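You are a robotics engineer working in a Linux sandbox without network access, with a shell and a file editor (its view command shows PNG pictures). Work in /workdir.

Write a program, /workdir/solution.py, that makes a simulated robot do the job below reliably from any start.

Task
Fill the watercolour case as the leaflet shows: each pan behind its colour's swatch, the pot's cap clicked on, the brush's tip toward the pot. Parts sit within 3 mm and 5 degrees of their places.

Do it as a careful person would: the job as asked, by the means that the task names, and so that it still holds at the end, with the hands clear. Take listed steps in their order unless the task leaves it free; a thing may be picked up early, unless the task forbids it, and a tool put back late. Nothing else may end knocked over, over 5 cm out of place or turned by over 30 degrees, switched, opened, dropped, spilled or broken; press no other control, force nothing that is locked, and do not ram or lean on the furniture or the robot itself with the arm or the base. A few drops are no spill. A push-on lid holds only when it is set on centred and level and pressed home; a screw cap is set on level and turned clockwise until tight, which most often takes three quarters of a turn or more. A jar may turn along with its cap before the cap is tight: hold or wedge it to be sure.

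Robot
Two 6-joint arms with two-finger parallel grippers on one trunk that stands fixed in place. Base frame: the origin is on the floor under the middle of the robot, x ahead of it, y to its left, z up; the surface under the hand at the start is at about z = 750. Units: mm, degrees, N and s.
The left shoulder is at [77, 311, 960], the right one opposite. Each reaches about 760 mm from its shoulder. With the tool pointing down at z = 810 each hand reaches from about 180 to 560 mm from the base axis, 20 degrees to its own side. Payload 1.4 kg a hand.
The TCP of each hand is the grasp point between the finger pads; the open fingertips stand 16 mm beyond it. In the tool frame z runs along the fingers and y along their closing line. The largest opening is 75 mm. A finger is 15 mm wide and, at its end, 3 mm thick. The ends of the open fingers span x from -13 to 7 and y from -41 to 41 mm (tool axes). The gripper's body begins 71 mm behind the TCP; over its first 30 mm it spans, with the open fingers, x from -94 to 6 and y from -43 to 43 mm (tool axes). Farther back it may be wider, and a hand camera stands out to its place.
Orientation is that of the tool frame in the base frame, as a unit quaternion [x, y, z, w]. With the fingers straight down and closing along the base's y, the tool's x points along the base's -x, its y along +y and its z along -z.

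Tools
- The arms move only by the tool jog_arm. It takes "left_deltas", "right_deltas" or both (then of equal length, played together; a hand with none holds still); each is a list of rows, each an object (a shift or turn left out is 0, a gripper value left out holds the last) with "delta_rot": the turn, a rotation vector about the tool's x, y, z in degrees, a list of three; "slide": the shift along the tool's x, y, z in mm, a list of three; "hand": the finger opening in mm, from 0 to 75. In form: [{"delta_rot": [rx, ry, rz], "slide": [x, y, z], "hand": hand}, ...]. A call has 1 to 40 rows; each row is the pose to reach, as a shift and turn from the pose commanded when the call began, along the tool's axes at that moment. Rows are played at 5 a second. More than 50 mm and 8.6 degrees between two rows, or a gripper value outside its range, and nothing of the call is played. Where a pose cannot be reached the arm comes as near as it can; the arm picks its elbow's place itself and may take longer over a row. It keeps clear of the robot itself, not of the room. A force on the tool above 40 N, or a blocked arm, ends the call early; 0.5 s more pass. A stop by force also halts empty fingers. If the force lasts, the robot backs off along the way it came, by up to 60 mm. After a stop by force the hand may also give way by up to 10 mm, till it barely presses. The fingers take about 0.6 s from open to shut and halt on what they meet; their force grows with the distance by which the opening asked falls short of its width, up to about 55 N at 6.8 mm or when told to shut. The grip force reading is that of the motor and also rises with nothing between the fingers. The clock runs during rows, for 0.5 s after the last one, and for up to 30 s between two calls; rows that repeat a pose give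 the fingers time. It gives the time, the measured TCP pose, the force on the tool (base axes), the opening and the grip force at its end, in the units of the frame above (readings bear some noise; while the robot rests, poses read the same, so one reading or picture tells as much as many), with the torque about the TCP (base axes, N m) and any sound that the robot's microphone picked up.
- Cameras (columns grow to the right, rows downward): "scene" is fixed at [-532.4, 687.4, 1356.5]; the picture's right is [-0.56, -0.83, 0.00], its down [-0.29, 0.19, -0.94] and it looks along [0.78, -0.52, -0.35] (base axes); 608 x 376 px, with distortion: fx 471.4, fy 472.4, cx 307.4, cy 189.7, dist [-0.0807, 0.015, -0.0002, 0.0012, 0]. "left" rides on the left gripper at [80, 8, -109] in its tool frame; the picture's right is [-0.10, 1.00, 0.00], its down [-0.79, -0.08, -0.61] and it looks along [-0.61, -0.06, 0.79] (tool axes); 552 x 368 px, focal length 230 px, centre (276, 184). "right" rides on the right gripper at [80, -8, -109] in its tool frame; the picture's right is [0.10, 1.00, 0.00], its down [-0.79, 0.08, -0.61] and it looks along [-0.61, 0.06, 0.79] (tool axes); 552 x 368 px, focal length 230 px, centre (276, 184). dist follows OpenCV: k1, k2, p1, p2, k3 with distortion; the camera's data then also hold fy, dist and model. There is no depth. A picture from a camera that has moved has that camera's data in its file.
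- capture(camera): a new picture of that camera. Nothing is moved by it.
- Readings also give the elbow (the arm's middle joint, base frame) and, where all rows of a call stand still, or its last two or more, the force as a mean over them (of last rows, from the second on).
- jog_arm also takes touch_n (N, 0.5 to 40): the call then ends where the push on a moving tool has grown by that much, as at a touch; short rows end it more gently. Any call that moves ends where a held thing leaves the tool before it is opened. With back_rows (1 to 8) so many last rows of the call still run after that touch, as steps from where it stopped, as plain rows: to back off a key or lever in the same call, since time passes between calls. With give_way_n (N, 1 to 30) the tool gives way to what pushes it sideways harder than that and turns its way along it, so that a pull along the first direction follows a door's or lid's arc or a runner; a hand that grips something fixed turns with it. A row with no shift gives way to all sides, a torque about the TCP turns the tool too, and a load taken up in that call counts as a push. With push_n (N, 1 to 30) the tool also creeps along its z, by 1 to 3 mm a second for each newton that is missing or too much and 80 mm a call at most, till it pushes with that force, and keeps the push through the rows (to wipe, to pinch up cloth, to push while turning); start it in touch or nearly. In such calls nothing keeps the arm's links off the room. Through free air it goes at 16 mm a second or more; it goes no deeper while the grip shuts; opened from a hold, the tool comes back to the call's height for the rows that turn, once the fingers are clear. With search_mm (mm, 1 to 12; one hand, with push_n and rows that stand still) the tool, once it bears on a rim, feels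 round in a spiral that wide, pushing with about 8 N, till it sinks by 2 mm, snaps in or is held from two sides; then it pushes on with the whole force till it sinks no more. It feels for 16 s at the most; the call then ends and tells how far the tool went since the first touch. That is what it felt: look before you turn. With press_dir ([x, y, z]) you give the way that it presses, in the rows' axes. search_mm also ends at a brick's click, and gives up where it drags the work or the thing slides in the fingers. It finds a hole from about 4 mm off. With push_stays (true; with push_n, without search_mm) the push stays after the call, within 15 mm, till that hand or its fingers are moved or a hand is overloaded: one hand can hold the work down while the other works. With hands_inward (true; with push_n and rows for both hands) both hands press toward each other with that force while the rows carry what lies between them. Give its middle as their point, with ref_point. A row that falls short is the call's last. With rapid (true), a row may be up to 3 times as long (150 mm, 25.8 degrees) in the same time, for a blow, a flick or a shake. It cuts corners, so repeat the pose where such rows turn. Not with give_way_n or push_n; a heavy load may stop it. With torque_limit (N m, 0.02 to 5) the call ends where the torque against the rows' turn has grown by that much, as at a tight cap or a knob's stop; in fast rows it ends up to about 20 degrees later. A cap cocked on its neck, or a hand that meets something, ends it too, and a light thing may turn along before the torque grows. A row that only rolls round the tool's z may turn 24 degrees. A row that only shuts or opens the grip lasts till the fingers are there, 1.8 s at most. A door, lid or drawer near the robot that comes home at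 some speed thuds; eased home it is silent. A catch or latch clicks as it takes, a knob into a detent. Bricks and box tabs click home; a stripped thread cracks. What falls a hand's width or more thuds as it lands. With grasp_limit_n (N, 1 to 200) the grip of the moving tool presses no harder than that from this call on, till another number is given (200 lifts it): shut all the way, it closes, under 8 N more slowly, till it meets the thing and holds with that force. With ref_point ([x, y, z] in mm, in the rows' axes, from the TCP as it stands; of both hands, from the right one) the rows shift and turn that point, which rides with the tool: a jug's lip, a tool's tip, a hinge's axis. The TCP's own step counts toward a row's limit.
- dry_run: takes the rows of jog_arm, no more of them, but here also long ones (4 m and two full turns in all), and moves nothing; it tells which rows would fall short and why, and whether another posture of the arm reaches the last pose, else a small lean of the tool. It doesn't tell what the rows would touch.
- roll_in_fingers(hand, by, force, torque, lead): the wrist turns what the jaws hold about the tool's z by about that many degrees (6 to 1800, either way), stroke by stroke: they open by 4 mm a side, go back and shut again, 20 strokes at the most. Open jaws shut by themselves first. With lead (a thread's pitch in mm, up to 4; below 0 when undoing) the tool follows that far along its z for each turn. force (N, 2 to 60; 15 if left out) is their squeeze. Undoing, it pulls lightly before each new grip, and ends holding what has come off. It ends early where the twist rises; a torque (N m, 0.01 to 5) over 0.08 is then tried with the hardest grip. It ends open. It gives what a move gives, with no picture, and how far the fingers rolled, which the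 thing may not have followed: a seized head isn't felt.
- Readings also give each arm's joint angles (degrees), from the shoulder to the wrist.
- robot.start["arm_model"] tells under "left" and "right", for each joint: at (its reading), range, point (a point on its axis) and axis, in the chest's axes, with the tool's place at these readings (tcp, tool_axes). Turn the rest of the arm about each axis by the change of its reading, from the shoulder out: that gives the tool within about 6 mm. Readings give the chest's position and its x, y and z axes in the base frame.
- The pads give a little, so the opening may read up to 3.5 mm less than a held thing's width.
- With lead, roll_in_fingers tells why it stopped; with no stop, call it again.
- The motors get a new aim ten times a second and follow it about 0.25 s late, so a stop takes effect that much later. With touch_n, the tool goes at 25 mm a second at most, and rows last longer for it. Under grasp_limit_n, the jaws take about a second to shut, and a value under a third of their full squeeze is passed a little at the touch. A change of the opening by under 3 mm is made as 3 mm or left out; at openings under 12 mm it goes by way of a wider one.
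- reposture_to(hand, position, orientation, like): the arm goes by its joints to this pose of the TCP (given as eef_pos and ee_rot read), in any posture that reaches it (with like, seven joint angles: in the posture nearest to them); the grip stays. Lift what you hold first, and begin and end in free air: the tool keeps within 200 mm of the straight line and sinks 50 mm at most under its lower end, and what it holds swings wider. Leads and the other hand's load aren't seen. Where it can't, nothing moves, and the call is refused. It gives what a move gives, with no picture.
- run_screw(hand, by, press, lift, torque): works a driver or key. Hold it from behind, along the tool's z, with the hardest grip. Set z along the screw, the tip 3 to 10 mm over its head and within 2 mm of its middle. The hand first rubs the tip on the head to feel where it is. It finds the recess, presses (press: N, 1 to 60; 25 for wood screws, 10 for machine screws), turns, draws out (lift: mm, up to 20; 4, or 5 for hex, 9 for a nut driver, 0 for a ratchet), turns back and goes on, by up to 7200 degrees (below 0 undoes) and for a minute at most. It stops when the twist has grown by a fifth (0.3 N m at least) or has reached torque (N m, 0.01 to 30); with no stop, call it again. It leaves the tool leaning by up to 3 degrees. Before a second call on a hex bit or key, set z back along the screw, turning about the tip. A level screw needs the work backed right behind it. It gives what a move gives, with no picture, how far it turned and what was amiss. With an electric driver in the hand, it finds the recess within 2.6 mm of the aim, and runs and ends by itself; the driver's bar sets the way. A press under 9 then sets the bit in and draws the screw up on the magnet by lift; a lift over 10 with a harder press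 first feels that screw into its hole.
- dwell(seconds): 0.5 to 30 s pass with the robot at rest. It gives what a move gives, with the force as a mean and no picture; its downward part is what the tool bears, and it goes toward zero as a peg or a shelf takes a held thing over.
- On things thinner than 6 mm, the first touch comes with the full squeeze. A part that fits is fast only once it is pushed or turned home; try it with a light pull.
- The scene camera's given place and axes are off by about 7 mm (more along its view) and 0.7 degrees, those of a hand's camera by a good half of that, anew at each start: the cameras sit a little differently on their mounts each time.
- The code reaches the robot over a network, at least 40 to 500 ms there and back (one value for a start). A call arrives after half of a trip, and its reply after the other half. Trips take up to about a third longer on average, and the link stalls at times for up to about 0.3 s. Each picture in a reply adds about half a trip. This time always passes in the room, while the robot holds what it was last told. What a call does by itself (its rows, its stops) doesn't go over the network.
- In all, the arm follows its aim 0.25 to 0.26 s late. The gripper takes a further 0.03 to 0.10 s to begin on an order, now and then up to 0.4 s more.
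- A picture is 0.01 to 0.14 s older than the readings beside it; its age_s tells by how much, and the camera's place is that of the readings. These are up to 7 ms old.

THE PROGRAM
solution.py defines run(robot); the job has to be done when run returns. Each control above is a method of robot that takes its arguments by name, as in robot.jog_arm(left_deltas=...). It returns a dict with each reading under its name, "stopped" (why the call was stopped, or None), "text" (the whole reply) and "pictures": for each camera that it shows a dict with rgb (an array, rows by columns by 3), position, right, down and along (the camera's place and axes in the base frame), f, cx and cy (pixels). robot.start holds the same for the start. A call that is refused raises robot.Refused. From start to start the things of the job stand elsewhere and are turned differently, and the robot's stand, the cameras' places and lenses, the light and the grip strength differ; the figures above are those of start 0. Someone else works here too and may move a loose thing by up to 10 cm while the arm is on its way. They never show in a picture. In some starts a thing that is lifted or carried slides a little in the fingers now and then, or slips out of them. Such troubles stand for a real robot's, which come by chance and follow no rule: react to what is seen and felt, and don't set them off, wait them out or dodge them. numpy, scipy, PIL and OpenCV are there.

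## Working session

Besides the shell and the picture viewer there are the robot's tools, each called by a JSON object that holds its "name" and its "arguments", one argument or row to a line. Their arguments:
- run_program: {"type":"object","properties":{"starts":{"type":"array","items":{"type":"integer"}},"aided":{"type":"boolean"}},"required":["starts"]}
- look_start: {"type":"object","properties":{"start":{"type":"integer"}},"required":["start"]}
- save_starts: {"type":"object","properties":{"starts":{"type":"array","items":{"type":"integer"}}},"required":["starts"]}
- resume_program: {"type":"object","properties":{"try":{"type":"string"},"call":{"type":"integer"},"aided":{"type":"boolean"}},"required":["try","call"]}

Start 0 reads:
clock: 0.0
left_eef_pos: [258.0, 466.7, 1000.8]
left_ee_rot: [-0.001, 1.0, 0.003, -0.001]
left_force: [-0.4, 0.6, 0.0]
left_ft_torque: [0.0, 0.02, -0.01]
left_grip_width: 75.1
left_gripper_force: 0.1
left_joint angles: [-34.4, 4.7, 0.0, 95.0, 80.1, 90.4, -34.3]
left_elbow: [93.9, 323.0, 1223.0]
right_eef_pos: [265.2, -460.2, 1021.6]
right_ee_rot: [0.002, 1.0, -0.004, 0.0]
right_force: [1.0, 0.4, 0.5]
right_ft_torque: [0.03, -0.01, -0.03]
right_grip_width: 75.1
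right_gripper_force: 0.2
right_joint angles: [-32.5, 5.6, 0.0, 89.2, 84.9, 90.4, -32.3]
right_elbow: [99.0, -325.1, 1223.0]
chest position: [-0.0, -0.1, 960.2]
chest axes: [[1.0, -0.0004, 0.0], [0.0004, 1.0, 0.0], [0.0, 0.0, 1.0]]
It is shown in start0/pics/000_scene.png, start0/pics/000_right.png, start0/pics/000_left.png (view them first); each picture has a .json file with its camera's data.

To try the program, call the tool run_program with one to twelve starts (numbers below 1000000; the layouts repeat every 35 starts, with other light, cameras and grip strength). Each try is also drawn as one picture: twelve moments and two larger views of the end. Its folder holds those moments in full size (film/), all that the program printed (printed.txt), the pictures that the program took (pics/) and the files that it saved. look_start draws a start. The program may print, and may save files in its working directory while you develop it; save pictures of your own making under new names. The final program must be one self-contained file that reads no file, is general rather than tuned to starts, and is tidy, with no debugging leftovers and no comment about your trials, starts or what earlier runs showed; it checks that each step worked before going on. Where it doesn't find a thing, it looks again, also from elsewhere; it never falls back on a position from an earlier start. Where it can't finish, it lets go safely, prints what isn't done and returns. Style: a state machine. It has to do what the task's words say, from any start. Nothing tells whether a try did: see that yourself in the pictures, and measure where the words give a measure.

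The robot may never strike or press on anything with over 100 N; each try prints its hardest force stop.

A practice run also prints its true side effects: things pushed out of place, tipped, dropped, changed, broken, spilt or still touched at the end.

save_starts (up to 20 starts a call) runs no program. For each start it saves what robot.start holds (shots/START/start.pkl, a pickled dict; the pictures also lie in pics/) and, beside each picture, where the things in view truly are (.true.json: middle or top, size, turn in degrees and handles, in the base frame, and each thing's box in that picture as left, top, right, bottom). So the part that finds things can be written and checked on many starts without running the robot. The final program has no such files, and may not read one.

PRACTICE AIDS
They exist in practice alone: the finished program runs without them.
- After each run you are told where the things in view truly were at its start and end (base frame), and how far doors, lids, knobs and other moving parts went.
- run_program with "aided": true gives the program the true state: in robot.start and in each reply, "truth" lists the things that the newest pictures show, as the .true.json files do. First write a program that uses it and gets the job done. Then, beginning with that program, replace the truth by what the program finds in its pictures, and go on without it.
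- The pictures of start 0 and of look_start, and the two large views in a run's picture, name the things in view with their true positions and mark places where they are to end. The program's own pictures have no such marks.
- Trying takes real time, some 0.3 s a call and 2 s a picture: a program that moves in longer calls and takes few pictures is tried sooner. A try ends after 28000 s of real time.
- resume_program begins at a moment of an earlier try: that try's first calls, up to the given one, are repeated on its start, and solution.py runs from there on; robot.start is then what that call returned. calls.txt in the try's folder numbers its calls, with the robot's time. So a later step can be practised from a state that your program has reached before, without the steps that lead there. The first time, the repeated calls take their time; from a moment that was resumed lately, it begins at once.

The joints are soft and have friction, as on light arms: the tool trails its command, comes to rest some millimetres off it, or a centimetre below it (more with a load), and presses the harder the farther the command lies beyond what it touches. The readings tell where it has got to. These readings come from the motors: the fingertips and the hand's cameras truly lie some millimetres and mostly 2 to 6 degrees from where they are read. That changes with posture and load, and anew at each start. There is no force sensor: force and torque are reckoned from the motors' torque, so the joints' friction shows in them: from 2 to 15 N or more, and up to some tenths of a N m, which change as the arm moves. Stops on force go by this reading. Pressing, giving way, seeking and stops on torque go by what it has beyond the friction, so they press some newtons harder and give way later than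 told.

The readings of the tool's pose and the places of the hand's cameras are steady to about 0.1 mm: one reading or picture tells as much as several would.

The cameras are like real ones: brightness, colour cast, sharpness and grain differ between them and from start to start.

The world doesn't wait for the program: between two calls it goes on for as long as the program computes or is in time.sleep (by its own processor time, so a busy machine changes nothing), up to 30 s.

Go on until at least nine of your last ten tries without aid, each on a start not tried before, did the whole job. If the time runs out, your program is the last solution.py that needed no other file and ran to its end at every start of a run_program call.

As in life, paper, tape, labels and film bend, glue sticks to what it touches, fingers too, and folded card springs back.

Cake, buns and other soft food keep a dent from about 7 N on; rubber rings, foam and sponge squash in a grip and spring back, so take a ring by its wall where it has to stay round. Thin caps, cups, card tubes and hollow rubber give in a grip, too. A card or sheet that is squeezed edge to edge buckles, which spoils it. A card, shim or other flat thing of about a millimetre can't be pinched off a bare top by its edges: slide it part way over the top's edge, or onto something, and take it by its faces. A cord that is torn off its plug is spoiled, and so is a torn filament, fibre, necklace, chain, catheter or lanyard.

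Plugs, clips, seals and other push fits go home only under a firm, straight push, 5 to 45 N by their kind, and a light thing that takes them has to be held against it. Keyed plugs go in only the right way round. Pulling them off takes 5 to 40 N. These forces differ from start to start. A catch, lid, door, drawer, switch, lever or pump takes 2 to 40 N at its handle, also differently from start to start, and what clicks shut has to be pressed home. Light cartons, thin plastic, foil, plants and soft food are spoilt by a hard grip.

```bash
cd /workdir; ls -laR . | head -50; for f in start0/pics/*.json; do echo $f; cat $f; echo; done; nproc; free -g; python3 -c "import cv2, scipy, numpy; print(cv2.__version__, scipy.__version__, numpy.__version__)"; pip list 2>/dev/null
```

```text
.:
total 16
drwxr-xr-x  4 agent agent 4096 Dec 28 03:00 .
drwxr-xr-x 22 root  root  4096 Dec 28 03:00 ..
drwxr-xr-x  2 agent agent 4096 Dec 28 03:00 pics
drwxr-xr-x  3 agent agent 4096 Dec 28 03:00 start0

./pics:
total 8
drwxr-xr-x 2 agent agent 4096 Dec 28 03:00 .
drwxr-xr-x 4 agent agent 4096 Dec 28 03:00 ..

./start0:
total 12
drwxr-xr-x 3 agent agent 4096 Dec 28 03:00 .
drwxr-xr-x 4 agent agent 4096 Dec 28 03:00 ..
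drwxr-xr-x 2 agent agent 4096 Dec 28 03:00 pics

./start0/pics:
total 1004
drwxr-xr-x 2 agent agent   4096 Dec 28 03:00 .
drwxr-xr-x 3 agent agent   4096 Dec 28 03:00 ..
-rw-r--r-- 1 agent agent    197 Jan  1  1970 000_left.json
-rw-r--r-- 1 agent agent 327160 Jan  1  1970 000_left.png
-rw-r--r-- 1 agent agent    197 Jan  1  1970 000_right.json
-rw-r--r-- 1 agent agent 292754 Jan  1  1970 000_right.png
-rw-r--r-- 1 agent agent    274 Jan  1  1970 000_scene.json
-rw-r--r-- 1 agent agent 381937 Jan  1  1970 000_scene.png
start0/pics/000_left.json
{"position": [178.7, 472.2, 1109.5], "right": [0.0972, 0.9952, 0.0085], "down": [0.7875, -0.0821, 0.6107], "along": [0.6085, -0.0527, -0.7918], "f": 229.9, "cx": 276.0, "cy": 184.0, "age_s": 0.025}
start0/pics/000_right.json
{"position": [184.8, -467.5, 1130.5], "right": [-0.0935, 0.9955, -0.0075], "down": [0.7874, 0.0786, 0.6115], "along": [0.6094, 0.0512, -0.7912], "f": 229.9, "cx": 276.0, "cy": 184.0, "age_s": 0.04}
start0/pics/000_scene.json
{"position": [-532.4, 687.4, 1356.5], "right": [-0.555, -0.8318, 0.0], "down": [-0.2883, 0.1924, -0.938], "along": [0.7803, -0.5206, -0.3466], "f": 471.4, "cx": 307.4, "cy": 189.7, "fy": 472.4, "dist": [-0.0807, 0.015, -0.0002, 0.0012, 0], "model": "radial", "age_s": 0.015}
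2
               total        used        free      shared  buff/cache   available
Mem:               3           0           3           0           0           3
Swap:              0           0           0
4.12.0 1.16.1 2.3.5
```

View /workdir/start0/pics/000_scene.png

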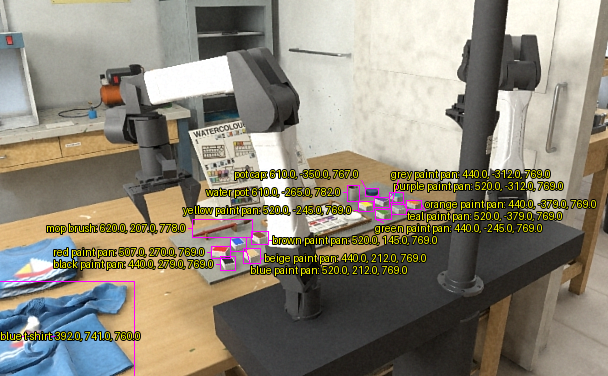

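View /workdir/start0/pics/000_right.png

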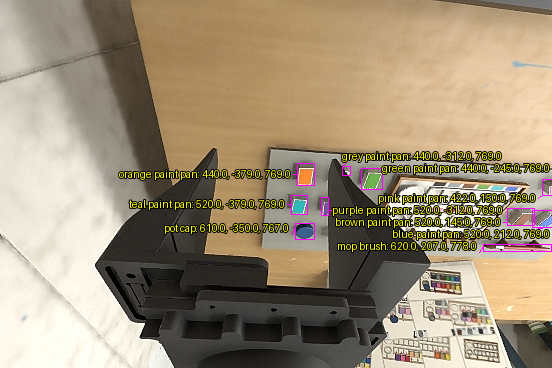

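View /workdir/start0/pics/000_left.png

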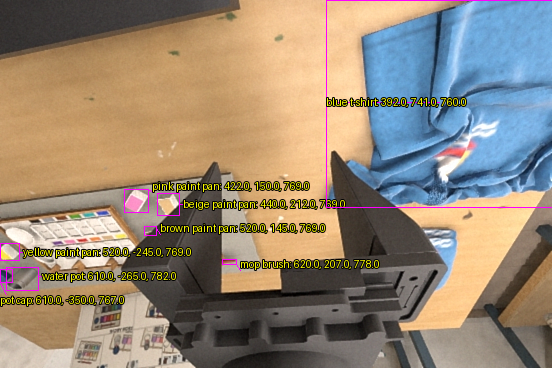

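{"name": "save_starts", "arguments": {
  "starts": [0,1,2,3,4,5,6,7,8,9,10,11,12,13,14,15,16,17,18,19]
}}

```text
shots/0: start.pkl, pics/000_scene.true.json, pics/000_right.true.json, pics/000_left.true.json
shots/1: start.pkl, pics/000_scene.true.json, pics/000_right.true.json, pics/000_left.true.json
shots/2: start.pkl, pics/000_scene.true.json, pics/000_right.true.json, pics/000_left.true.json
shots/3: start.pkl, pics/000_scene.true.json, pics/000_right.true.json, pics/000_left.true.json
shots/4: start.pkl, pics/000_scene.true.json, pics/000_right.true.json, pics/000_left.true.json
shots/5: start.pkl, pics/000_scene.true.json, pics/000_right.true.json, pics/000_left.true.json
shots/6: start.pkl, pics/000_scene.true.json, pics/000_right.true.json, pics/000_left.true.json
shots/7: start.pkl, pics/000_scene.true.json, pics/000_right.true.json, pics/000_left.true.json
shots/8: start.pkl, pics/000_scene.true.json, pics/000_right.true.json, pics/000_left.true.json
shots/9: start.pkl, pics/000_scene.true.json, pics/000_right.true.json, pics/000_left.true.json
shots/10: start.pkl, pics/000_scene.true.json, pics/000_right.true.json, pics/000_left.true.json
shots/11: start.pkl, pics/000_scene.true.json, pics/000_right.true.json, pics/000_left.true.json
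shots/12: start.pkl, pics/000_scene.true.json, pics/000_right.true.json, pics/000_left.true.json
shots/13: start.pkl, pics/000_scene.true.json, pics/000_right.true.json, pics/000_left.true.json
shots/14: start.pkl, pics/000_scene.true.json, pics/000_right.true.json, pics/000_left.true.json
shots/15: start.pkl, pics/000_scene.true.json, pics/000_right.true.json, pics/000_left.true.json
shots/16: start.pkl, pics/000_scene.true.json, pics/000_right.true.json, pics/000_left.true.json
shots/17: start.pkl, pics/000_scene.true.json, pics/000_right.true.json, pics/000_left.true.json
shots/18: start.pkl, pics/000_scene.true.json, pics/000_right.true.json, pics/000_left.true.json
shots/19: start.pkl, pics/000_scene.true.json, pics/000_right.true.json, pics/000_left.true.json
```

{"name": "look_start", "arguments": {
  "start": 1
}}

```text
clock: 0.0
left_eef_pos: [242.3, 481.8, 976.9]
left_ee_rot: [-0.001, 1.0, 0.003, -0.002]
left_force: [0.7, 0.6, -0.7]
left_ft_torque: [0.04, 0.02, 0.02]
left_grip_width: 75.2
left_gripper_force: 0.0
left_joint angles: [-38.6, 3.8, 0.0, 101.4, 74.7, 90.4, -38.4]
left_elbow: [89.1, 323.1, 1223.0]
right_eef_pos: [276.1, -438.7, 977.5]
right_ee_rot: [0.002, 1.0, -0.004, 0.001]
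right_force: [-0.2, -1.0, -0.2]
right_ft_torque: [0.02, 0.04, -0.03]
right_grip_width: 75.2
right_gripper_force: 0.1
right_joint angles: [-27.8, 4.7, 0.0, 100.3, 74.7, 90.4, -27.7]
right_elbow: [97.1, -319.1, 1222.7]
chest position: [0.1, 0.1, 960.0]
chest axes: [[1.0, -0.0004, 0.0], [0.0004, 1.0, 0.0], [0.0, 0.0, 1.0]]
pictures: runs/002_start1/pics/000_scene.png, runs/002_start1/pics/000_right.png, runs/002_start1/pics/000_left.png
```

```bash
cd /workdir; ls shots/0 shots/0/pics; for c in scene right left; do cat shots/0/pics/000_$c.true.json; echo; echo; done; python3 -c "
import pickle
d=pickle.load(open('shots/0/start.pkl','rb'))
for k,v in d.items():
    if k=='pictures':
        for c,p in v.items(): print(c,{a:(b if a!='rgb' else b.shape) for a,b in p.items()})
    else: print(k,repr(v))
"
```

```text
shots/0:
pics
start.pkl

shots/0/pics:
000_left.json
000_left.png
000_left.true.json
000_right.json
000_right.png
000_right.true.json
000_scene.json
000_scene.png
000_scene.true.json
{"time_s": 0.0, "things": [{"name": "yellow paint pan", "centre": [520.0, -245.0, 769.0], "size": [27.0, 40.0, 18.0], "yaw": -93.0, "tilt": 0, "foot_top_z": [760.0, 778.0], "box": [358, 201, 373, 211]}, {"name": "beige paint pan", "centre": [440.0, 212.0, 769.0], "size": [27.0, 40.0, 18.0], "yaw": -89.0, "tilt": 0, "foot_top_z": [760.0, 778.0], "box": [243, 248, 260, 263]}, {"name": "orange paint pan", "centre": [440.0, -379.0, 769.0], "size": [27.0, 40.0, 18.0], "yaw": -87.0, "tilt": 0, "foot_top_z": [760.0, 778.0], "box": [406, 200, 421, 209]}, {"name": "red paint pan", "centre": [507.0, 270.0, 769.0], "size": [27.0, 40.0, 18.0], "yaw": 134.0, "tilt": 0, "foot_top_z": [760.0, 778.0], "box": [211, 246, 230, 258]}, {"name": "pink paint pan", "centre": [422.0, 150.0, 769.0], "size": [27.0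, 40.0, 18.0], "yaw": 41.0, "tilt": 0, "foot_top_z": [760.0, 778.0]}, {"name": "purple paint pan", "centre": [520.0, -312.0, 769.0], "size": [27.0, 40.0, 18.0], "yaw": -82.0, "tilt": 0, "foot_top_z": [760.0, 778.0], "box": [374, 197, 389, 207]}, {"name": "blue paint pan", "centre": [520.0, 212.0, 769.0], "size": [27.0, 40.0, 18.0], "yaw": -94.0, "tilt": 0, "foot_top_z": [760.0, 778.0], "box": [230, 237, 246, 251]}, {"name": "teal paint pan", "centre": [520.0, -379.0, 769.0], "size": [27.0, 40.0, 18.0], "yaw": -92.0, "tilt": 0, "foot_top_z": [760.0, 778.0], "box": [389, 192, 403, 202]}, {"name": "green paint pan", "centre": [440.0, -245.0, 769.0], "size": [27.0, 40.0, 18.0], "yaw": -88.0, "tilt": 0, "foot_top_z": [760.0, 778.0], "box": [375, 209, 391, 219]}, {"name": "brown paint pan", "centre": [520.0, 145.0, 769.0], "size": [27.0, 40.0, 18.0], "yaw": -84.0, "tilt": 0, "foot_top_z": [760.0, 778.0], "box": [251, 231, 268, 244]}, {"name": "grey paint pan", "centre": [440.0, -312.0, 769.0], "size": [27.0, 40.0, 18.0], "yaw": -98.0, "tilt": 0, "foot_top_z": [760.0, 778.0], "box": [391, 204, 406, 214]}, {"name": "black paint pan", "centre": [440.0, 279.0, 769.0], "size": [27.0, 40.0, 18.0], "yaw": -99.0, "tilt": 0, "foot_top_z": [760.0, 778.0], "box": [220, 256, 235, 270]}, {"name": "water pot", "centre": [610.0, -265.0, 782.0], "size": [40.0, 40.0, 43.0], "yaw": -90.0, "tilt": 0, "foot_top_z": [760.0, 803.0], "box": [347, 185, 359, 201]}, {"name": "mop brush", "centre": [620.0, 207.0, 778.0], "size": [13.0, 13.0, 187.0], "yaw": 54.0, "tilt": 90, "foot_top_z": [772.0, 785.0], "box": [192, 219, 252, 237]}, {"name": "pot cap", "centre": [610.0, -350.0, 767.0], "size": [43.0, 43.0, 14.0], "yaw": -90.0, "tilt": 0, "foot_top_z": [760.0, 774.0], "box": [365, 188, 378, 196]}, {"name":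 "blue t-shirt", "centre": [392.0, 741.0, 760.0], "corners": [[215.0, 580.0, 752.0], [505.0, 529.0, 754.0], [502.0, 917.0, 775.0], [192.0, 892.0, 752.0]], "top_z": 795.0, "own_corners": [[192.0, 892.0, 752.0], [215.0, 580.0, 752.0], [505.0, 529.0, 754.0], [489.0, 914.0, 751.0]], "lies_open": 0.56, "neck": [500.0, 741.0, 752.0], "box": [-3, 281, 134, 386]}]}

{"time_s": 0.0, "things": [{"name": "yellow paint pan", "centre": [520.0, -245.0, 769.0], "size": [27.0, 40.0, 18.0], "yaw": -93.0, "tilt": 0, "foot_top_z": [760.0, 778.0]}, {"name": "beige paint pan", "centre": [440.0, 212.0, 769.0], "size": [27.0, 40.0, 18.0], "yaw": -89.0, "tilt": 0, "foot_top_z": [760.0, 778.0]}, {"name": "orange paint pan", "centre": [440.0, -379.0, 769.0], "size": [27.0, 40.0, 18.0], "yaw": -87.0, "tilt": 0, "foot_top_z": [760.0, 778.0], "box": [297, 163, 314, 185]}, {"name": "red paint pan", "centre": [507.0, 270.0, 769.0], "size": [27.0, 40.0, 18.0], "yaw": 134.0, "tilt": 0, "foot_top_z": [760.0, 778.0]}, {"name": "pink paint pan", "centre": [422.0, 150.0, 769.0], "size": [27.0, 40.0, 18.0], "yaw": 41.0, "tilt": 0, "foot_top_z": [760.0, 778.0], "box": [542, 179, 552, 195]}, {"name": "purple paint pan", "centre": [520.0, -312.0, 769.0], "size": [27.0, 40.0, 18.0], "yaw": -82.0, "tilt": 0, "foot_top_z": [760.0, 778.0], "box": [321, 197, 328, 215]}, {"name": "blue paint pan", "centre": [520.0, 212.0, 769.0], "size": [27.0, 40.0, 18.0], "yaw": -94.0, "tilt": 0, "foot_top_z": [760.0, 778.0], "box": [532, 210, 552, 227]}, {"name": "teal paint pan", "centre": [520.0, -379.0, 769.0], "size": [27.0, 40.0, 18.0], "yaw": -92.0, "tilt": 0, "foot_top_z": [760.0, 778.0], "box": [291, 195, 307, 214]}, {"name": "green paint pan", "centre": [440.0, -245.0, 769.0], "size": [27.0, 40.0, 18.0], "yaw": -88.0, "tilt":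 0, "foot_top_z": [760.0, 778.0], "box": [361, 168, 382, 189]}, {"name": "brown paint pan", "centre": [520.0, 145.0, 769.0], "size": [27.0, 40.0, 18.0], "yaw": -84.0, "tilt": 0, "foot_top_z": [760.0, 778.0], "box": [507, 208, 534, 225]}, {"name": "grey paint pan", "centre": [440.0, -312.0, 769.0], "size": [27.0, 40.0, 18.0], "yaw": -98.0, "tilt": 0, "foot_top_z": [760.0, 778.0], "box": [342, 166, 350, 175]}, {"name": "black paint pan", "centre": [440.0, 279.0, 769.0], "size": [27.0, 40.0, 18.0], "yaw": -99.0, "tilt": 0, "foot_top_z": [760.0, 778.0]}, {"name": "water pot", "centre": [610.0, -265.0, 782.0], "size": [40.0, 40.0, 43.0], "yaw": -90.0, "tilt": 0, "foot_top_z": [760.0, 803.0]}, {"name": "mop brush", "centre": [620.0, 207.0, 778.0], "size": [13.0, 13.0, 187.0], "yaw": 54.0, "tilt": 90, "foot_top_z": [772.0, 785.0], "box": [483, 244, 551, 251]}, {"name": "pot cap", "centre": [610.0, -350.0, 767.0], "size": [43.0, 43.0, 14.0], "yaw": -90.0, "tilt": 0, "foot_top_z": [760.0, 774.0], "box": [295, 223, 314, 239]}, {"name": "blue t-shirt", "centre": [392.0, 741.0, 760.0], "corners": [[215.0, 580.0, 752.0], [505.0, 529.0, 754.0], [502.0, 917.0, 775.0], [192.0, 892.0, 752.0]], "top_z": 795.0, "own_corners": [[192.0, 892.0, 752.0], [215.0, 580.0, 752.0], [505.0, 529.0, 754.0], [489.0, 914.0, 751.0]], "lies_open": 0.56, "neck": [500.0, 741.0, 752.0]}]}

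{"time_s": 0.0, "things": [{"name": "yellow paint pan", "centre": [520.0, -245.0, 769.0], "size": [27.0, 40.0, 18.0], "yaw": -93.0, "tilt": 0, "foot_top_z": [760.0, 778.0], "box": [0, 243, 19, 260]}, {"name": "beige paint pan", "centre": [440.0, 212.0, 769.0], "size": [27.0, 40.0, 18.0], "yaw": -89.0, "tilt": 0, "foot_top_z": [760.0, 778.0], "box": [157, 193, 179, 215]}, {"name": "orange paint pan", "centre": [440.0, -379.0, 769.0], "size": [27.0, 40.0, 18.0], "yaw": -87.0, "tilt": 0, "foot_top_z": [760.0, 778.0]}, {"name": "red paint pan", "centre": [507.0, 270.0, 769.0], "size": [27.0, 40.0, 18.0], "yaw": 134.0, "tilt": 0, "foot_top_z": [760.0, 778.0]}, {"name": "pink paint pan", "centre": [422.0, 150.0, 769.0], "size": [27.0, 40.0, 18.0], "yaw": 41.0, "tilt": 0, "foot_top_z": [760.0, 778.0], "box": [124, 189, 148, 212]}, {"name": "purple paint pan", "centre": [520.0, -312.0, 769.0], "size": [27.0, 40.0, 18.0], "yaw": -82.0, "tilt": 0, "foot_top_z": [760.0, 778.0]}, {"name": "blue paint pan", "centre": [520.0, 212.0, 769.0], "size": [27.0, 40.0, 18.0], "yaw": -94.0, "tilt": 0, "foot_top_z": [760.0, 778.0]}, {"name": "teal paint pan", "centre": [520.0, -379.0, 769.0], "size": [27.0, 40.0, 18.0], "yaw": -92.0, "tilt": 0, "foot_top_z": [760.0, 778.0]}, {"name": "green paint pan", "centre": [440.0, -245.0, 769.0], "size": [27.0, 40.0, 18.0], "yaw": -88.0, "tilt": 0, "foot_top_z": [760.0, 778.0]}, {"name": "brown paint pan", "centre": [520.0, 145.0, 769.0], "size": [27.0, 40.0, 18.0], "yaw": -84.0, "tilt": 0, "foot_top_z": [760.0, 778.0], "box": [144, 226, 156, 235]}, {"name": "grey paint pan", "centre": [440.0, -312.0, 769.0], "size": [27.0, 40.0, 18.0], "yaw": -98.0, "tilt": 0, "foot_top_z": [760.0, 778.0]}, {"name": "black paint pan", "centre": [440.0, 279.0, 769.0], "size":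 [27.0, 40.0, 18.0], "yaw": -99.0, "tilt": 0, "foot_top_z": [760.0, 778.0]}, {"name": "water pot", "centre": [610.0, -265.0, 782.0], "size": [40.0, 40.0, 43.0], "yaw": -90.0, "tilt": 0, "foot_top_z": [760.0, 803.0], "box": [6, 267, 38, 290]}, {"name": "mop brush", "centre": [620.0, 207.0, 778.0], "size": [13.0, 13.0, 187.0], "yaw": 54.0, "tilt": 90, "foot_top_z": [772.0, 785.0], "box": [222, 259, 236, 264]}, {"name": "pot cap", "centre": [610.0, -350.0, 767.0], "size": [43.0, 43.0, 14.0], "yaw": -90.0, "tilt": 0, "foot_top_z": [760.0, 774.0], "box": [0, 269, 12, 282]}, {"name": "blue t-shirt", "centre": [392.0, 741.0, 760.0], "corners": [[215.0, 580.0, 752.0], [505.0, 529.0, 754.0], [502.0, 917.0, 775.0], [192.0, 892.0, 752.0]], "top_z": 795.0, "own_corners": [[192.0, 892.0, 752.0], [215.0, 580.0, 752.0], [505.0, 529.0, 754.0], [489.0, 914.0, 751.0]], "lies_open": 0.56, "neck": [500.0, 741.0, 752.0], "box": [326, 0, 552, 207]}]}

stopped None
text 'clock: 0.0\nleft_eef_pos: [258.0, 466.7, 1000.8]\nleft_ee_rot: [-0.001, 1.0, 0.003, -0.001]\nleft_force: [-0.4, 0.6, 0.0]\nleft_ft_torque: [0.0, 0.02, -0.01]\nleft_grip_width: 75.1\nleft_gripper_force: 0.1\nleft_joint angles: [-34.4, 4.7, 0.0, 95.0, 80.1, 90.4, -34.3]\nleft_elbow: [93.9, 323.0, 1223.0]\nright_eef_pos: [265.2, -460.2, 1021.6]\nright_ee_rot: [0.002, 1.0, -0.004, 0.0]\nright_force: [1.0, 0.4, 0.5]\nright_ft_torque: [0.03, -0.01, -0.03]\nright_grip_width: 75.1\nright_gripper_force: 0.2\nright_joint angles: [-32.5, 5.6, 0.0, 89.2, 84.9, 90.4, -32.3]\nright_elbow: [99.0, -325.1, 1223.0]\nchest position: [-0.0, -0.1, 960.2]\nchest axes: [[1.0, -0.0004, 0.0], [0.0004, 1.0, 0.0], [0.0, 0.0, 1.0]]'
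clock 0.0
left_eef_pos [258.0, 466.7, 1000.8]
left_ee_rot [-0.001, 1.0, 0.003, -0.001]
left_force [-0.4, 0.6, 0.0]
left_ft_torque [0.0, 0.02, -0.01]
left_grip_width 75.1
left_gripper_force 0.1
left_joint angles [-34.4, 4.7, 0.0, 95.0, 80.1, 90.4, -34.3]
left_elbow [93.9, 323.0, 1223.0]
right_eef_pos [265.2, -460.2, 1021.6]
right_ee_rot [0.002, 1.0, -0.004, 0.0]
right_force [1.0, 0.4, 0.5]
right_ft_torque [0.03, -0.01, -0.03]
right_grip_width 75.1
right_gripper_force 0.2
right_joint angles [-32.5, 5.6, 0.0, 89.2, 84.9, 90.4, -32.3]
right_elbow [99.0, -325.1, 1223.0]
chest position [-0.0, -0.1, 960.2]
chest axes [[1.0, -0.0004, 0.0], [0.0004, 1.0, 0.0], [0.0, 0.0, 1.0]]
scene {'position': array([-532.4,  687.4, 1356.5]), 'right': array([-0.555 , -0.8318,  0.    ]), 'down': array([-0.2883,  0.1924, -0.938 ]), 'along': array([ 0.7803, -0.5206, -0.3466]), 'f': 471.4, 'cx': 307.4, 'cy': 189.7, 'fy': 472.4, 'dist': array([-0.0807,  0.015 , -0.0002,  0.0012,  0.    ]), 'model': 'radial', 'age_s': 0.015, 'rgb': (376, 608, 3)}
right {'position': array([ 184.8, -467.5, 1130.5]), 'right': array([-0.0935,  0.9955, -0.0075]), 'down': array([0.7874, 0.0786, 0.6115]), 'along': array([ 0.6094,  0.0512, -0.7912]), 'f': 229.9, 'cx': 276.0, 'cy': 184.0, 'age_s': 0.04, 'rgb': (368, 552, 3)}
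left {'position': array([ 178.7,  472.2, 1109.5]), 'right': array([0.0972, 0.9952, 0.0085]), 'down': array([ 0.7875, -0.0821,  0.6107]), 'along': array([ 0.6085, -0.0527, -0.7918]), 'f': 229.9, 'cx': 276.0, 'cy': 184.0, 'age_s': 0.025, 'rgb': (368, 552, 3)}
arm_model {'left': {'at': [-34.37, 4.65, 0.0, 95.05, 80.1, 90.39, -34.28], 'range': [[-148.0, 173.0], [-88.0, 118.0], [0.0, 0.0], [2.0, 175.0], [-88.0, 88.0], [2.0, 178.0], [-118.0, 118.0]], 'point': [[60.0, 300.0, -40.9], [76.5, 311.3, 0.0], [76.5, 311.3, 0.0], [94.2, 323.4, 263.1], [301.9, 465.4, 281.0], [334.7, 487.9, 207.1], [302.0, 465.8, 171.7]], 'axis': [[0.0, 0.0, -1.0], [-0.5645, 0.8254, 0.0], [0.0, 0.0, 0.0], [-0.5645, 0.8254, 0.0], [-0.5645, 0.8254, 0.0], [0.8254, 0.5645, 0.0034], [0.001, -0.0076, 1.0]], 'slides': [False, False, False, False, False, False, False], 'tcp': [257.9, 466.8, 40.7], 'tool_axes': [[-1.0, -0.0015, 0.001], [-0.0015, 1.0, 0.0076], [-0.001, 0.0076, -1.0]]}, 'right': {'at': [-32.48, 5.63, 0.0, 89.2, 84.88, 90.42, -32.3], 'range': [[-148.0, 173.0], [-88.0, 118.0], [0.0, 0.0], [2.0, 175.0], [-88.0, 88.0], [2.0, 178.0], [-118.0, 118.0]], 'point': [[60.0, -300.0, -40.9], [76.9, -310.7, 0.0], [76.9, -310.7, 0.0], [98.7, -324.6, 262.7], [308.9, -458.4, 301.9], [342.6, -479.9, 228.1], [309.2, -459.0, 192.6]], 'axis': [[0.0, 0.0, 1.0], [0.537, 0.8436, 0.0], [0.0, 0.0, 0.0], [0.537, 0.8436, 0.0], [0.537, 0.8436, 0.0], [-0.8436, 0.537, -0.0049], [0.0002, -0.0089, -1.0]], 'slides': [False, False, False, False, False, False, False], 'tcp': [265.3, -460.0, 61.6], 'tool_axes': [[-1.0, 0.0032, -0.0002], [0.0032, 1.0, -0.0089], [0.0002, -0.0089, -1.0]]}}
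```

View /workdir/runs/002_start1/pics/000_scene.png

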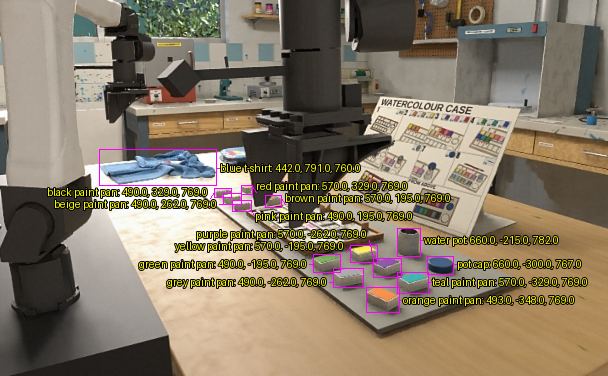

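```bash
cd /workdir; mkdir -p tmp; cat > mont.py <<'E'
import sys, pickle, numpy as np, cv2
cam=sys.argv[1]; ss=[int(a) for a in sys.argv[3:]]
ims=[]
for s in ss:
    d=pickle.load(open(f'shots/{s}/start.pkl','rb'))
    im=d['pictures'][cam]['rgb'][:,:,::-1].copy()
    cv2.putText(im,str(s),(5,20),0,0.7,(0,0,255),2)
    ims.append(im)
while len(ims)%3: ims.append(np.zeros_like(ims[0]))
cv2.imwrite(sys.argv[2],np.vstack([np.hstack(ims[i:i+3]) for i in range(0,len(ims),3)]))
E
python3 mont.py scene tmp/a.png 0 1 2 3 4 5 6 7 8 9 10 11
python3 - <<'E'
import json,pickle,numpy as np
for s in range(20):
    th={}
    for c in ['scene','left','right']:
        for t in json.load(open(f'/workdir/shots/{s}/pics/000_{c}.true.json'))['things']: th[t['name']]=t
    d=pickle.load(open(f'/workdir/shots/{s}/start.pkl','rb'))
    print(s,d['left_eef_pos'],d['right_eef_pos'],d['pictures']['scene']['position'],d['chest position'])
    print('   ','; '.join(f"{n.replace(' paint pan','')} {t['centre'][0]:.0f},{t['centre'][1]:.0f},{t['centre'][2]:.0f} y{t.get('yaw',0):.0f}" for n,t in th.items()))
E
```

```text
0 [258.0, 466.7, 1000.8] [265.2, -460.2, 1021.6] [-532.4  687.4 1356.5] [-0.0, -0.1, 960.2]
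    yellow 520,-245,769 y-93; beige 440,212,769 y-89; orange 440,-379,769 y-87; red 507,270,769 y134; pink 422,150,769 y41; purple 520,-312,769 y-82; blue 520,212,769 y-94; teal 520,-379,769 y-92; green 440,-245,769 y-88; brown 520,145,769 y-84; grey 440,-312,769 y-98; black 440,279,769 y-99; water pot 610,-265,782 y-90; mop brush 620,207,778 y54; pot cap 610,-350,767 y-90; blue t-shirt 392,741,760 y0
1 [242.3, 481.8, 976.9] [276.1, -438.7, 977.5] [  80.5 -842.5 1109.7] [0.1, 0.1, 960.0]
    yellow 570,-195,769 y-93; beige 490,262,769 y-89; orange 493,-348,769 y13; red 570,329,769 y-83; pink 490,195,769 y-100; purple 570,-262,769 y-82; teal 570,-329,769 y-92; green 490,-195,769 y-88; brown 570,195,769 y-84; grey 490,-262,769 y-98; black 490,329,769 y-99; water pot 660,-215,782 y-90; mop brush 670,257,778 y54; pot cap 660,-300,767 y-90; blue t-shirt 442,791,760 y0
2 [285.2, 425.9, 976.8] [340.3, -200.7, 978.1] [ -44.2 -758.8 1230.9] [-0.1, 0.2, 959.8]
    yellow 520,-345,769 y-93; beige 440,112,769 y-89; orange 440,-479,769 y-87; red 505,169,769 y160; pink 440,45,769 y-100; purple 520,-412,769 y-82; blue 520,112,769 y-94; teal 520,-479,769 y-92; green 428,-332,769 y105; brown 520,45,769 y-84; grey 427,-395,769 y59; black 440,179,769 y-99; water pot 610,-365,782 y-90; mop brush 620,107,778 y54; pot cap 610,-450,767 y-90; watercolour case 520,-150,775 y-90
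3 [255.7, 464.2, 1031.5] [262.6, -456.0, 1000.7] [ -130.1 -1077.8  1357.7] [-0.1, 0.1, 960.0]
    yellow 520,-245,769 y-93; beige 440,212,769 y-89; orange 446,-398,769 y61; red 520,279,769 y-83; pink 440,145,769 y-100; purple 520,-312,769 y-82; blue 520,212,769 y-94; teal 504,-384,769 y-158; green 440,-245,769 y-88; brown 520,145,769 y-84; grey 440,-312,769 y-98; black 440,279,769 y-99; water pot 610,-265,782 y-90; mop brush 620,207,778 y54; pot cap 610,-350,767 y-90; blue t-shirt 392,741,760 y0
4 [223.8, 501.8, 977.5] [289.6, -416.7, 976.6] [ -938.1 -1554.8  1555. ] [-0.0, 0.1, 959.8]
    yellow 506,-145,769 y-3; beige 440,312,769 y-89; orange 440,-279,769 y-87; red 520,379,769 y-83; pink 440,245,769 y-100; purple 520,-212,769 y-82; blue 520,312,769 y-94; teal 520,-279,769 y-92; green 453,-129,769 y76; grey 440,-212,769 y-98; black 440,379,769 y-99; water pot 610,-165,782 y-90; mop brush 620,307,778 y54; pot cap 610,-250,767 y-90; purple sea sketch 306,-375,619 y-90; blue t-shirt 392,841,760 y0
5 [257.5, 467.3, 977.8] [263.3, -455.2, 976.1] [ 278.3  -96.9 1869.5] [0.0, -0.1, 960.0]
    yellow 520,-245,769 y-93; beige 440,212,769 y-89; orange 441,-390,769 y-96; red 520,279,769 y-83; pink 440,145,769 y-100; purple 520,-312,769 y-82; blue 520,212,769 y-94; teal 535,-379,769 y-75; green 440,-245,769 y-88; brown 520,145,769 y-84; grey 456,-331,769 y-65; black 440,279,769 y-99; water pot 610,-265,782 y-90; mop brush 620,207,778 y53; pot cap 610,-350,767 y-90; blue t-shirt 392,741,760 y0
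6 [239.8, 484.0, 977.4] [277.9, -435.9, 977.4] [-185.3 1577.6 1231.5] [0.2, 0.0, 960.0]
    yellow 520,-195,769 y-93; beige 440,262,769 y-89; orange 440,-329,769 y-87; red 520,329,769 y-83; pink 440,195,769 y-100; purple 520,-262,769 y-82; blue 520,262,769 y-94; teal 536,-324,769 y106; green 440,-195,769 y-88; brown 520,195,769 y-84; grey 438,-252,769 y101; black 456,344,769 y166; water pot 602,-205,782 y-57; mop brush 620,257,778 y54; pot cap 607,-283,767 y80; blue t-shirt 392,791,760 y0
7 [255.2, 464.9, 1022.6] [265.4, -458.4, 977.2] [ 133.4  572.8 1647.4] [-0.1, -0.1, 960.0]
    yellow 520,-245,769 y-93; beige 440,212,769 y-89; orange 440,-379,769 y-87; pink 423,136,769 y69; purple 520,-312,769 y-82; blue 520,212,769 y-94; teal 500,-396,769 y92; green 440,-245,769 y-88; brown 520,145,769 y-84; grey 440,-312,769 y-98; black 440,279,769 y-99; water pot 610,-265,782 y-90; mop brush 620,207,778 y54; pot cap 610,-350,767 y-90; blue t-shirt 392,741,760 y0
8 [240.8, 482.8, 975.7] [277.5, -437.5, 976.8] [ 206.6  936.2 1108.4] [-0.0, 0.1, 960.0]
    yellow 520,-195,769 y-93; beige 450,246,769 y-163; orange 440,-329,769 y-87; red 520,329,769 y-83; pink 432,185,769 y75; purple 504,-269,769 y-37; blue 520,262,769 y-94; teal 520,-329,769 y-92; green 440,-195,769 y-88; brown 503,191,769 y179; grey 440,-262,769 y-98; black 440,329,769 y-99; water pot 610,-215,782 y-90; mop brush 620,257,778 y54; pot cap 610,-300,767 y-90; blue t-shirt 392,791,760 y0
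9 [324.2, 224.5, 978.1] [280.4, -438.2, 977.6] [ 109.8  770.2 1093.8] [0.1, -0.1, 959.9]
    yellow 520,-195,769 y-93; beige 440,262,769 y-89; orange 440,-329,769 y-87; red 520,329,769 y-83; pink 440,195,769 y-100; purple 520,-262,769 y-82; blue 520,262,769 y-94; teal 520,-329,769 y-92; green 440,-195,769 y-88; brown 500,211,769 y93; grey 421,-247,769 y-65; black 440,349,769 y156; water pot 610,-215,782 y-90; mop brush 620,257,778 y54; pot cap 610,-300,767 y-90; watercolour case 520,0,775 y-90
10 [241.9, 487.3, 977.8] [278.7, -439.4, 977.1] [-1119.  -1443.2  1380.6] [-0.0, 0.0, 959.9]
    yellow 520,-195,769 y-93; beige 440,262,769 y-89; orange 440,-329,769 y-87; red 520,329,769 y-83; pink 440,195,769 y-100; purple 536,-243,769 y-177; blue 520,262,769 y-94; teal 539,-324,769 y-91; green 440,-195,769 y-88; brown 520,195,769 y-84; grey 440,-262,769 y-98; black 440,329,769 y-99; water pot 610,-215,782 y-90; pot cap 610,-300,767 y-90; purple sea sketch 306,-425,619 y-90; blue t-shirt 392,791,760 y0
11 [290.5, 164.2, 1029.2] [264.2, -457.9, 977.3] [ 181.5  730.2 1127.3] [0.0, -0.0, 960.0]
    yellow 520,-245,769 y-93; beige 452,222,769 y178; orange 440,-379,769 y-87; red 520,279,769 y-83; pink 440,145,769 y-100; purple 539,-330,769 y-179; blue 520,212,769 y-94; teal 520,-379,769 y-92; green 440,-245,769 y-88; brown 520,145,769 y-84; grey 440,-312,769 y-98; black 440,279,769 y-99; water pot 610,-265,782 y-90; mop brush 620,207,778 y54; pot cap 610,-350,767 y-90; watercolour case 520,-50,775 y-90
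12 [271.0, 445.3, 976.0] [248.8, -478.0, 996.3] [ -170.4 -1130.9  1166.2] [-0.1, -0.0, 960.1]
    yellow 520,-295,769 y-93; beige 450,147,769 y61; orange 440,-429,769 y-87; red 520,229,769 y-83; pink 440,95,769 y-100; purple 520,-362,769 y-82; blue 520,162,769 y-94; teal 520,-429,769 y-92; green 440,-295,769 y-88; brown 520,95,769 y-84; grey 440,-362,769 y-98; black 440,229,769 y-99; water pot 610,-324,782 y-1; mop brush 620,157,778 y55; pot cap 610,-400,767 y-90; blue t-shirt 392,691,760 y0
13 [241.9, 483.8, 1008.5] [278.8, -441.0, 977.2] [-102.6  707.7 1275.9] [0.0, 0.1, 959.8]
    yellow 520,-195,769 y-93; beige 440,262,769 y-89; orange 455,-315,769 y74; red 507,312,769 y-73; pink 440,195,769 y-100; purple 520,-262,769 y-82; blue 520,262,769 y-94; teal 520,-329,769 y-92; green 445,-209,769 y-99; brown 520,195,769 y-84; grey 440,-262,769 y-98; black 440,329,769 y-99; water pot 610,-215,782 y-90; mop brush 620,257,778 y53; pot cap 610,-300,767 y-90; blue t-shirt 392,791,760 y0
14 [270.9, 445.9, 1007.8] [310.4, -124.3, 978.5] [ -266.1 -1023.7  1144.4] [0.1, 0.0, 960.1]
    yellow 520,-295,769 y-93; beige 428,166,769 y-130; orange 440,-429,769 y-87; red 520,229,769 y-83; pink 440,95,769 y-100; purple 520,-362,769 y-82; blue 530,148,769 y-34; teal 520,-429,769 y-92; green 440,-295,769 y-88; brown 520,95,769 y-84; grey 440,-362,769 y-98; black 440,229,769 y-99; water pot 616,-305,782 y2; mop brush 620,157,778 y55; pot cap 610,-400,767 y-90; watercolour case 520,-100,775 y-90
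15 [303.7, 140.3, 1014.8] [251.0, -479.0, 977.9] [ 218.4  740.5 1139.8] [0.1, 0.2, 960.0]
    yellow 520,-295,769 y-93; beige 428,169,769 y-59; orange 440,-429,769 y-87; red 524,247,769 y153; pink 440,95,769 y-100; purple 520,-362,769 y-82; blue 520,162,769 y-94; teal 501,-436,769 y-169; green 431,-302,769 y90; brown 520,95,769 y-84; grey 425,-371,769 y171; black 440,229,769 y-99; water pot 610,-315,782 y-90; mop brush 620,157,778 y53; pot cap 610,-400,767 y-90; watercolour case 520,-100,775 y-90
16 [256.8, 467.7, 976.5] [264.1, -455.1, 1029.2] [-112.5 -713.6 1107.3] [-0.0, -0.0, 959.8]
    yellow 521,-235,769 y-2; beige 440,212,769 y-89; orange 440,-379,769 y-87; red 520,279,769 y-83; pink 440,145,769 y-100; purple 520,-312,769 y-82; blue 520,212,769 y-94; teal 520,-379,769 y-92; green 440,-245,769 y-88; brown 520,145,769 y-84; grey 440,-312,769 y-98; black 449,263,769 y178; water pot 610,-265,782 y-90; mop brush 620,207,778 y54; pot cap 627,-364,767 y173; blue t-shirt 392,741,760 y0
17 [331.7, 215.4, 1000.4] [276.4, -440.7, 976.9] [ 306.   776.8 1278.8] [0.1, 0.0, 959.9]
    yellow 570,-195,769 y-93; beige 480,258,769 y-165; orange 490,-329,769 y-87; red 561,330,769 y-159; pink 490,195,769 y-100; purple 570,-262,769 y-82; blue 577,269,769 y148; teal 570,-329,769 y-92; green 490,-195,769 y-88; brown 570,195,769 y-84; grey 490,-262,769 y-98; black 490,329,769 y-99; water pot 666,-222,782 y177; mop brush 670,257,778 y55; pot cap 660,-300,767 y-90; watercolour case 570,0,775 y-90
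18 [283.7, 425.3, 976.4] [340.2, -200.7, 978.3] [ -79.9 -728.7 1227. ] [0.0, 0.1, 959.9]
    yellow 520,-345,769 y-93; beige 440,112,769 y-89; orange 440,-479,769 y-87; red 520,179,769 y-83; pink 440,45,769 y-100; purple 520,-412,769 y-82; blue 519,102,769 y-28; teal 520,-479,769 y-92; green 440,-345,769 y-88; brown 520,45,769 y-84; grey 427,-423,769 y6; black 427,160,769 y102; water pot 610,-365,782 y-90; mop brush 620,107,778 y54; pot cap 610,-450,767 y-90; watercolour case 520,-150,775 y-90
19 [255.9, 463.4, 1006.5] [262.5, -457.4, 978.3] [-114.7 1569.5 1263. ] [-0.2, 0.1, 959.9]
    yellow 520,-245,769 y-93; beige 440,212,769 y-89; orange 440,-379,769 y-87; red 520,279,769 y-83; pink 459,152,769 y-29; purple 520,-312,769 y-82; blue 526,204,769 y34; teal 530,-398,769 y-87; green 440,-245,769 y-88; brown 520,145,769 y-84; grey 440,-312,769 y-98; black 440,279,769 y-99; water pot 610,-265,782 y-90; mop brush 620,207,778 y54; pot cap 610,-350,767 y-90; blue t-shirt 392,741,760 y0
```

View /workdir/tmp/a.png

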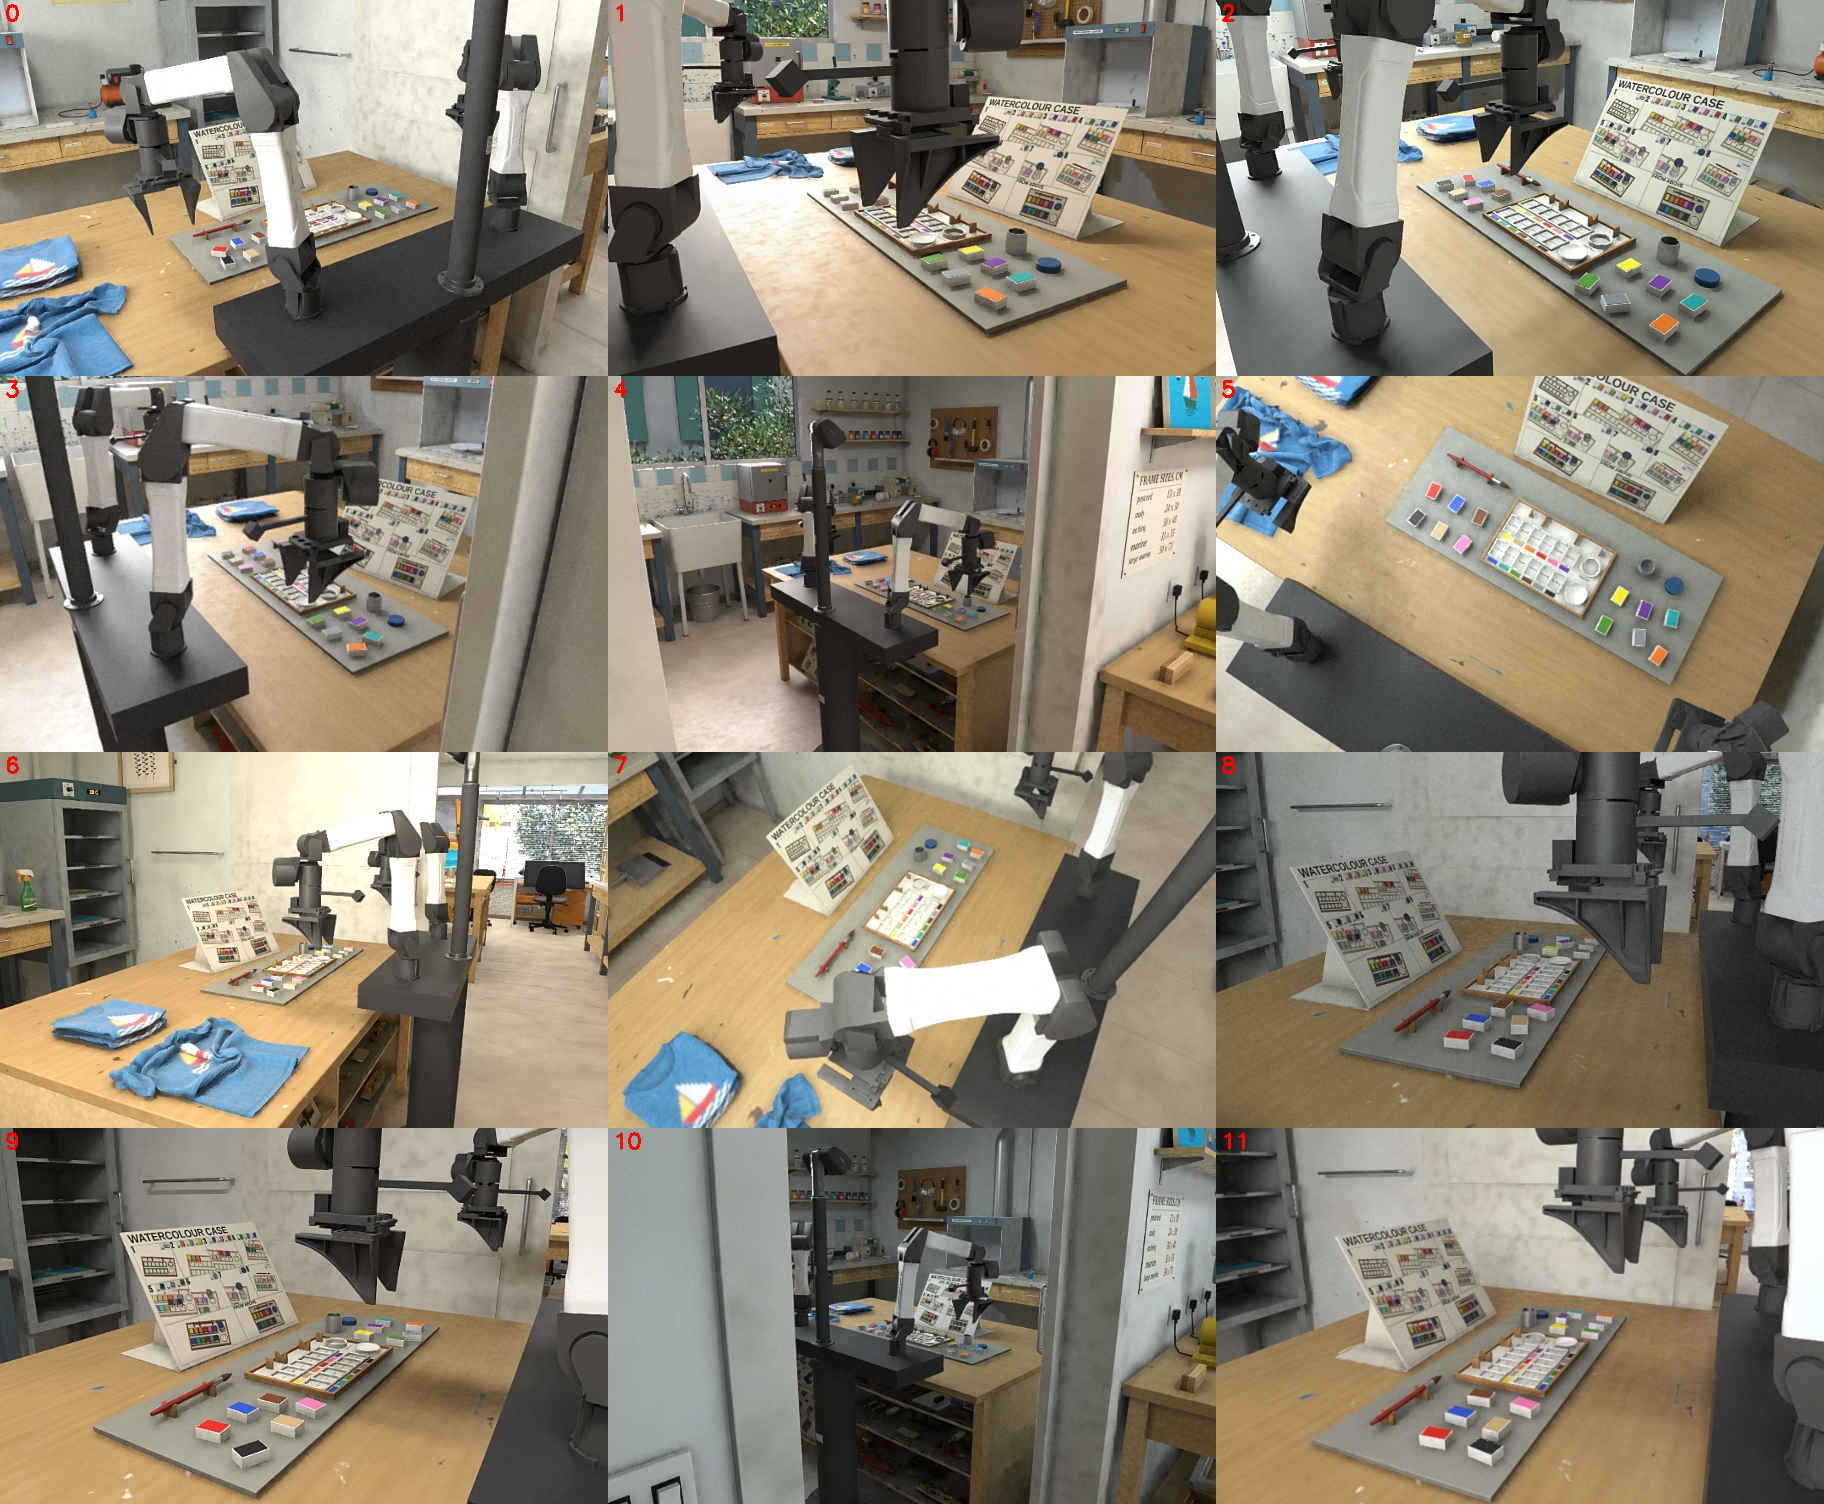

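{"name": "save_starts", "arguments": {
  "starts": [20,21,22,23,24,25,26,27,28,29,30,31,32,33,34,35,36,37,38,39]
}}

```text
shots/20: start.pkl, pics/000_scene.true.json, pics/000_right.true.json, pics/000_left.true.json
shots/21: start.pkl, pics/000_scene.true.json, pics/000_right.true.json, pics/000_left.true.json
shots/22: start.pkl, pics/000_scene.true.json, pics/000_right.true.json, pics/000_left.true.json
shots/23: start.pkl, pics/000_scene.true.json, pics/000_right.true.json, pics/000_left.true.json
shots/24: start.pkl, pics/000_scene.true.json, pics/000_right.true.json, pics/000_left.true.json
shots/25: start.pkl, pics/000_scene.true.json, pics/000_right.true.json, pics/000_left.true.json
shots/26: start.pkl, pics/000_scene.true.json, pics/000_right.true.json, pics/000_left.true.json
shots/27: start.pkl, pics/000_scene.true.json, pics/000_right.true.json, pics/000_left.true.json
shots/28: start.pkl, pics/000_scene.true.json, pics/000_right.true.json, pics/000_left.true.json
shots/29: start.pkl, pics/000_scene.true.json, pics/000_right.true.json, pics/000_left.true.json
shots/30: start.pkl, pics/000_scene.true.json, pics/000_right.true.json, pics/000_left.true.json
shots/31: start.pkl, pics/000_scene.true.json, pics/000_right.true.json, pics/000_left.true.json
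shots/32: start.pkl, pics/000_scene.true.json, pics/000_right.true.json, pics/000_left.true.json
shots/33: start.pkl, pics/000_scene.true.json, pics/000_right.true.json, pics/000_left.true.json
shots/34: start.pkl, pics/000_scene.true.json, pics/000_right.true.json, pics/000_left.true.json
shots/35: start.pkl, pics/000_scene.true.json, pics/000_right.true.json, pics/000_left.true.json
shots/36: start.pkl, pics/000_scene.true.json, pics/000_right.true.json, pics/000_left.true.json
shots/37: start.pkl, pics/000_scene.true.json, pics/000_right.true.json, pics/000_left.true.json
shots/38: start.pkl, pics/000_scene.true.json, pics/000_right.true.json, pics/000_left.true.json
shots/39: start.pkl, pics/000_scene.true.json, pics/000_right.true.json, pics/000_left.true.json
```

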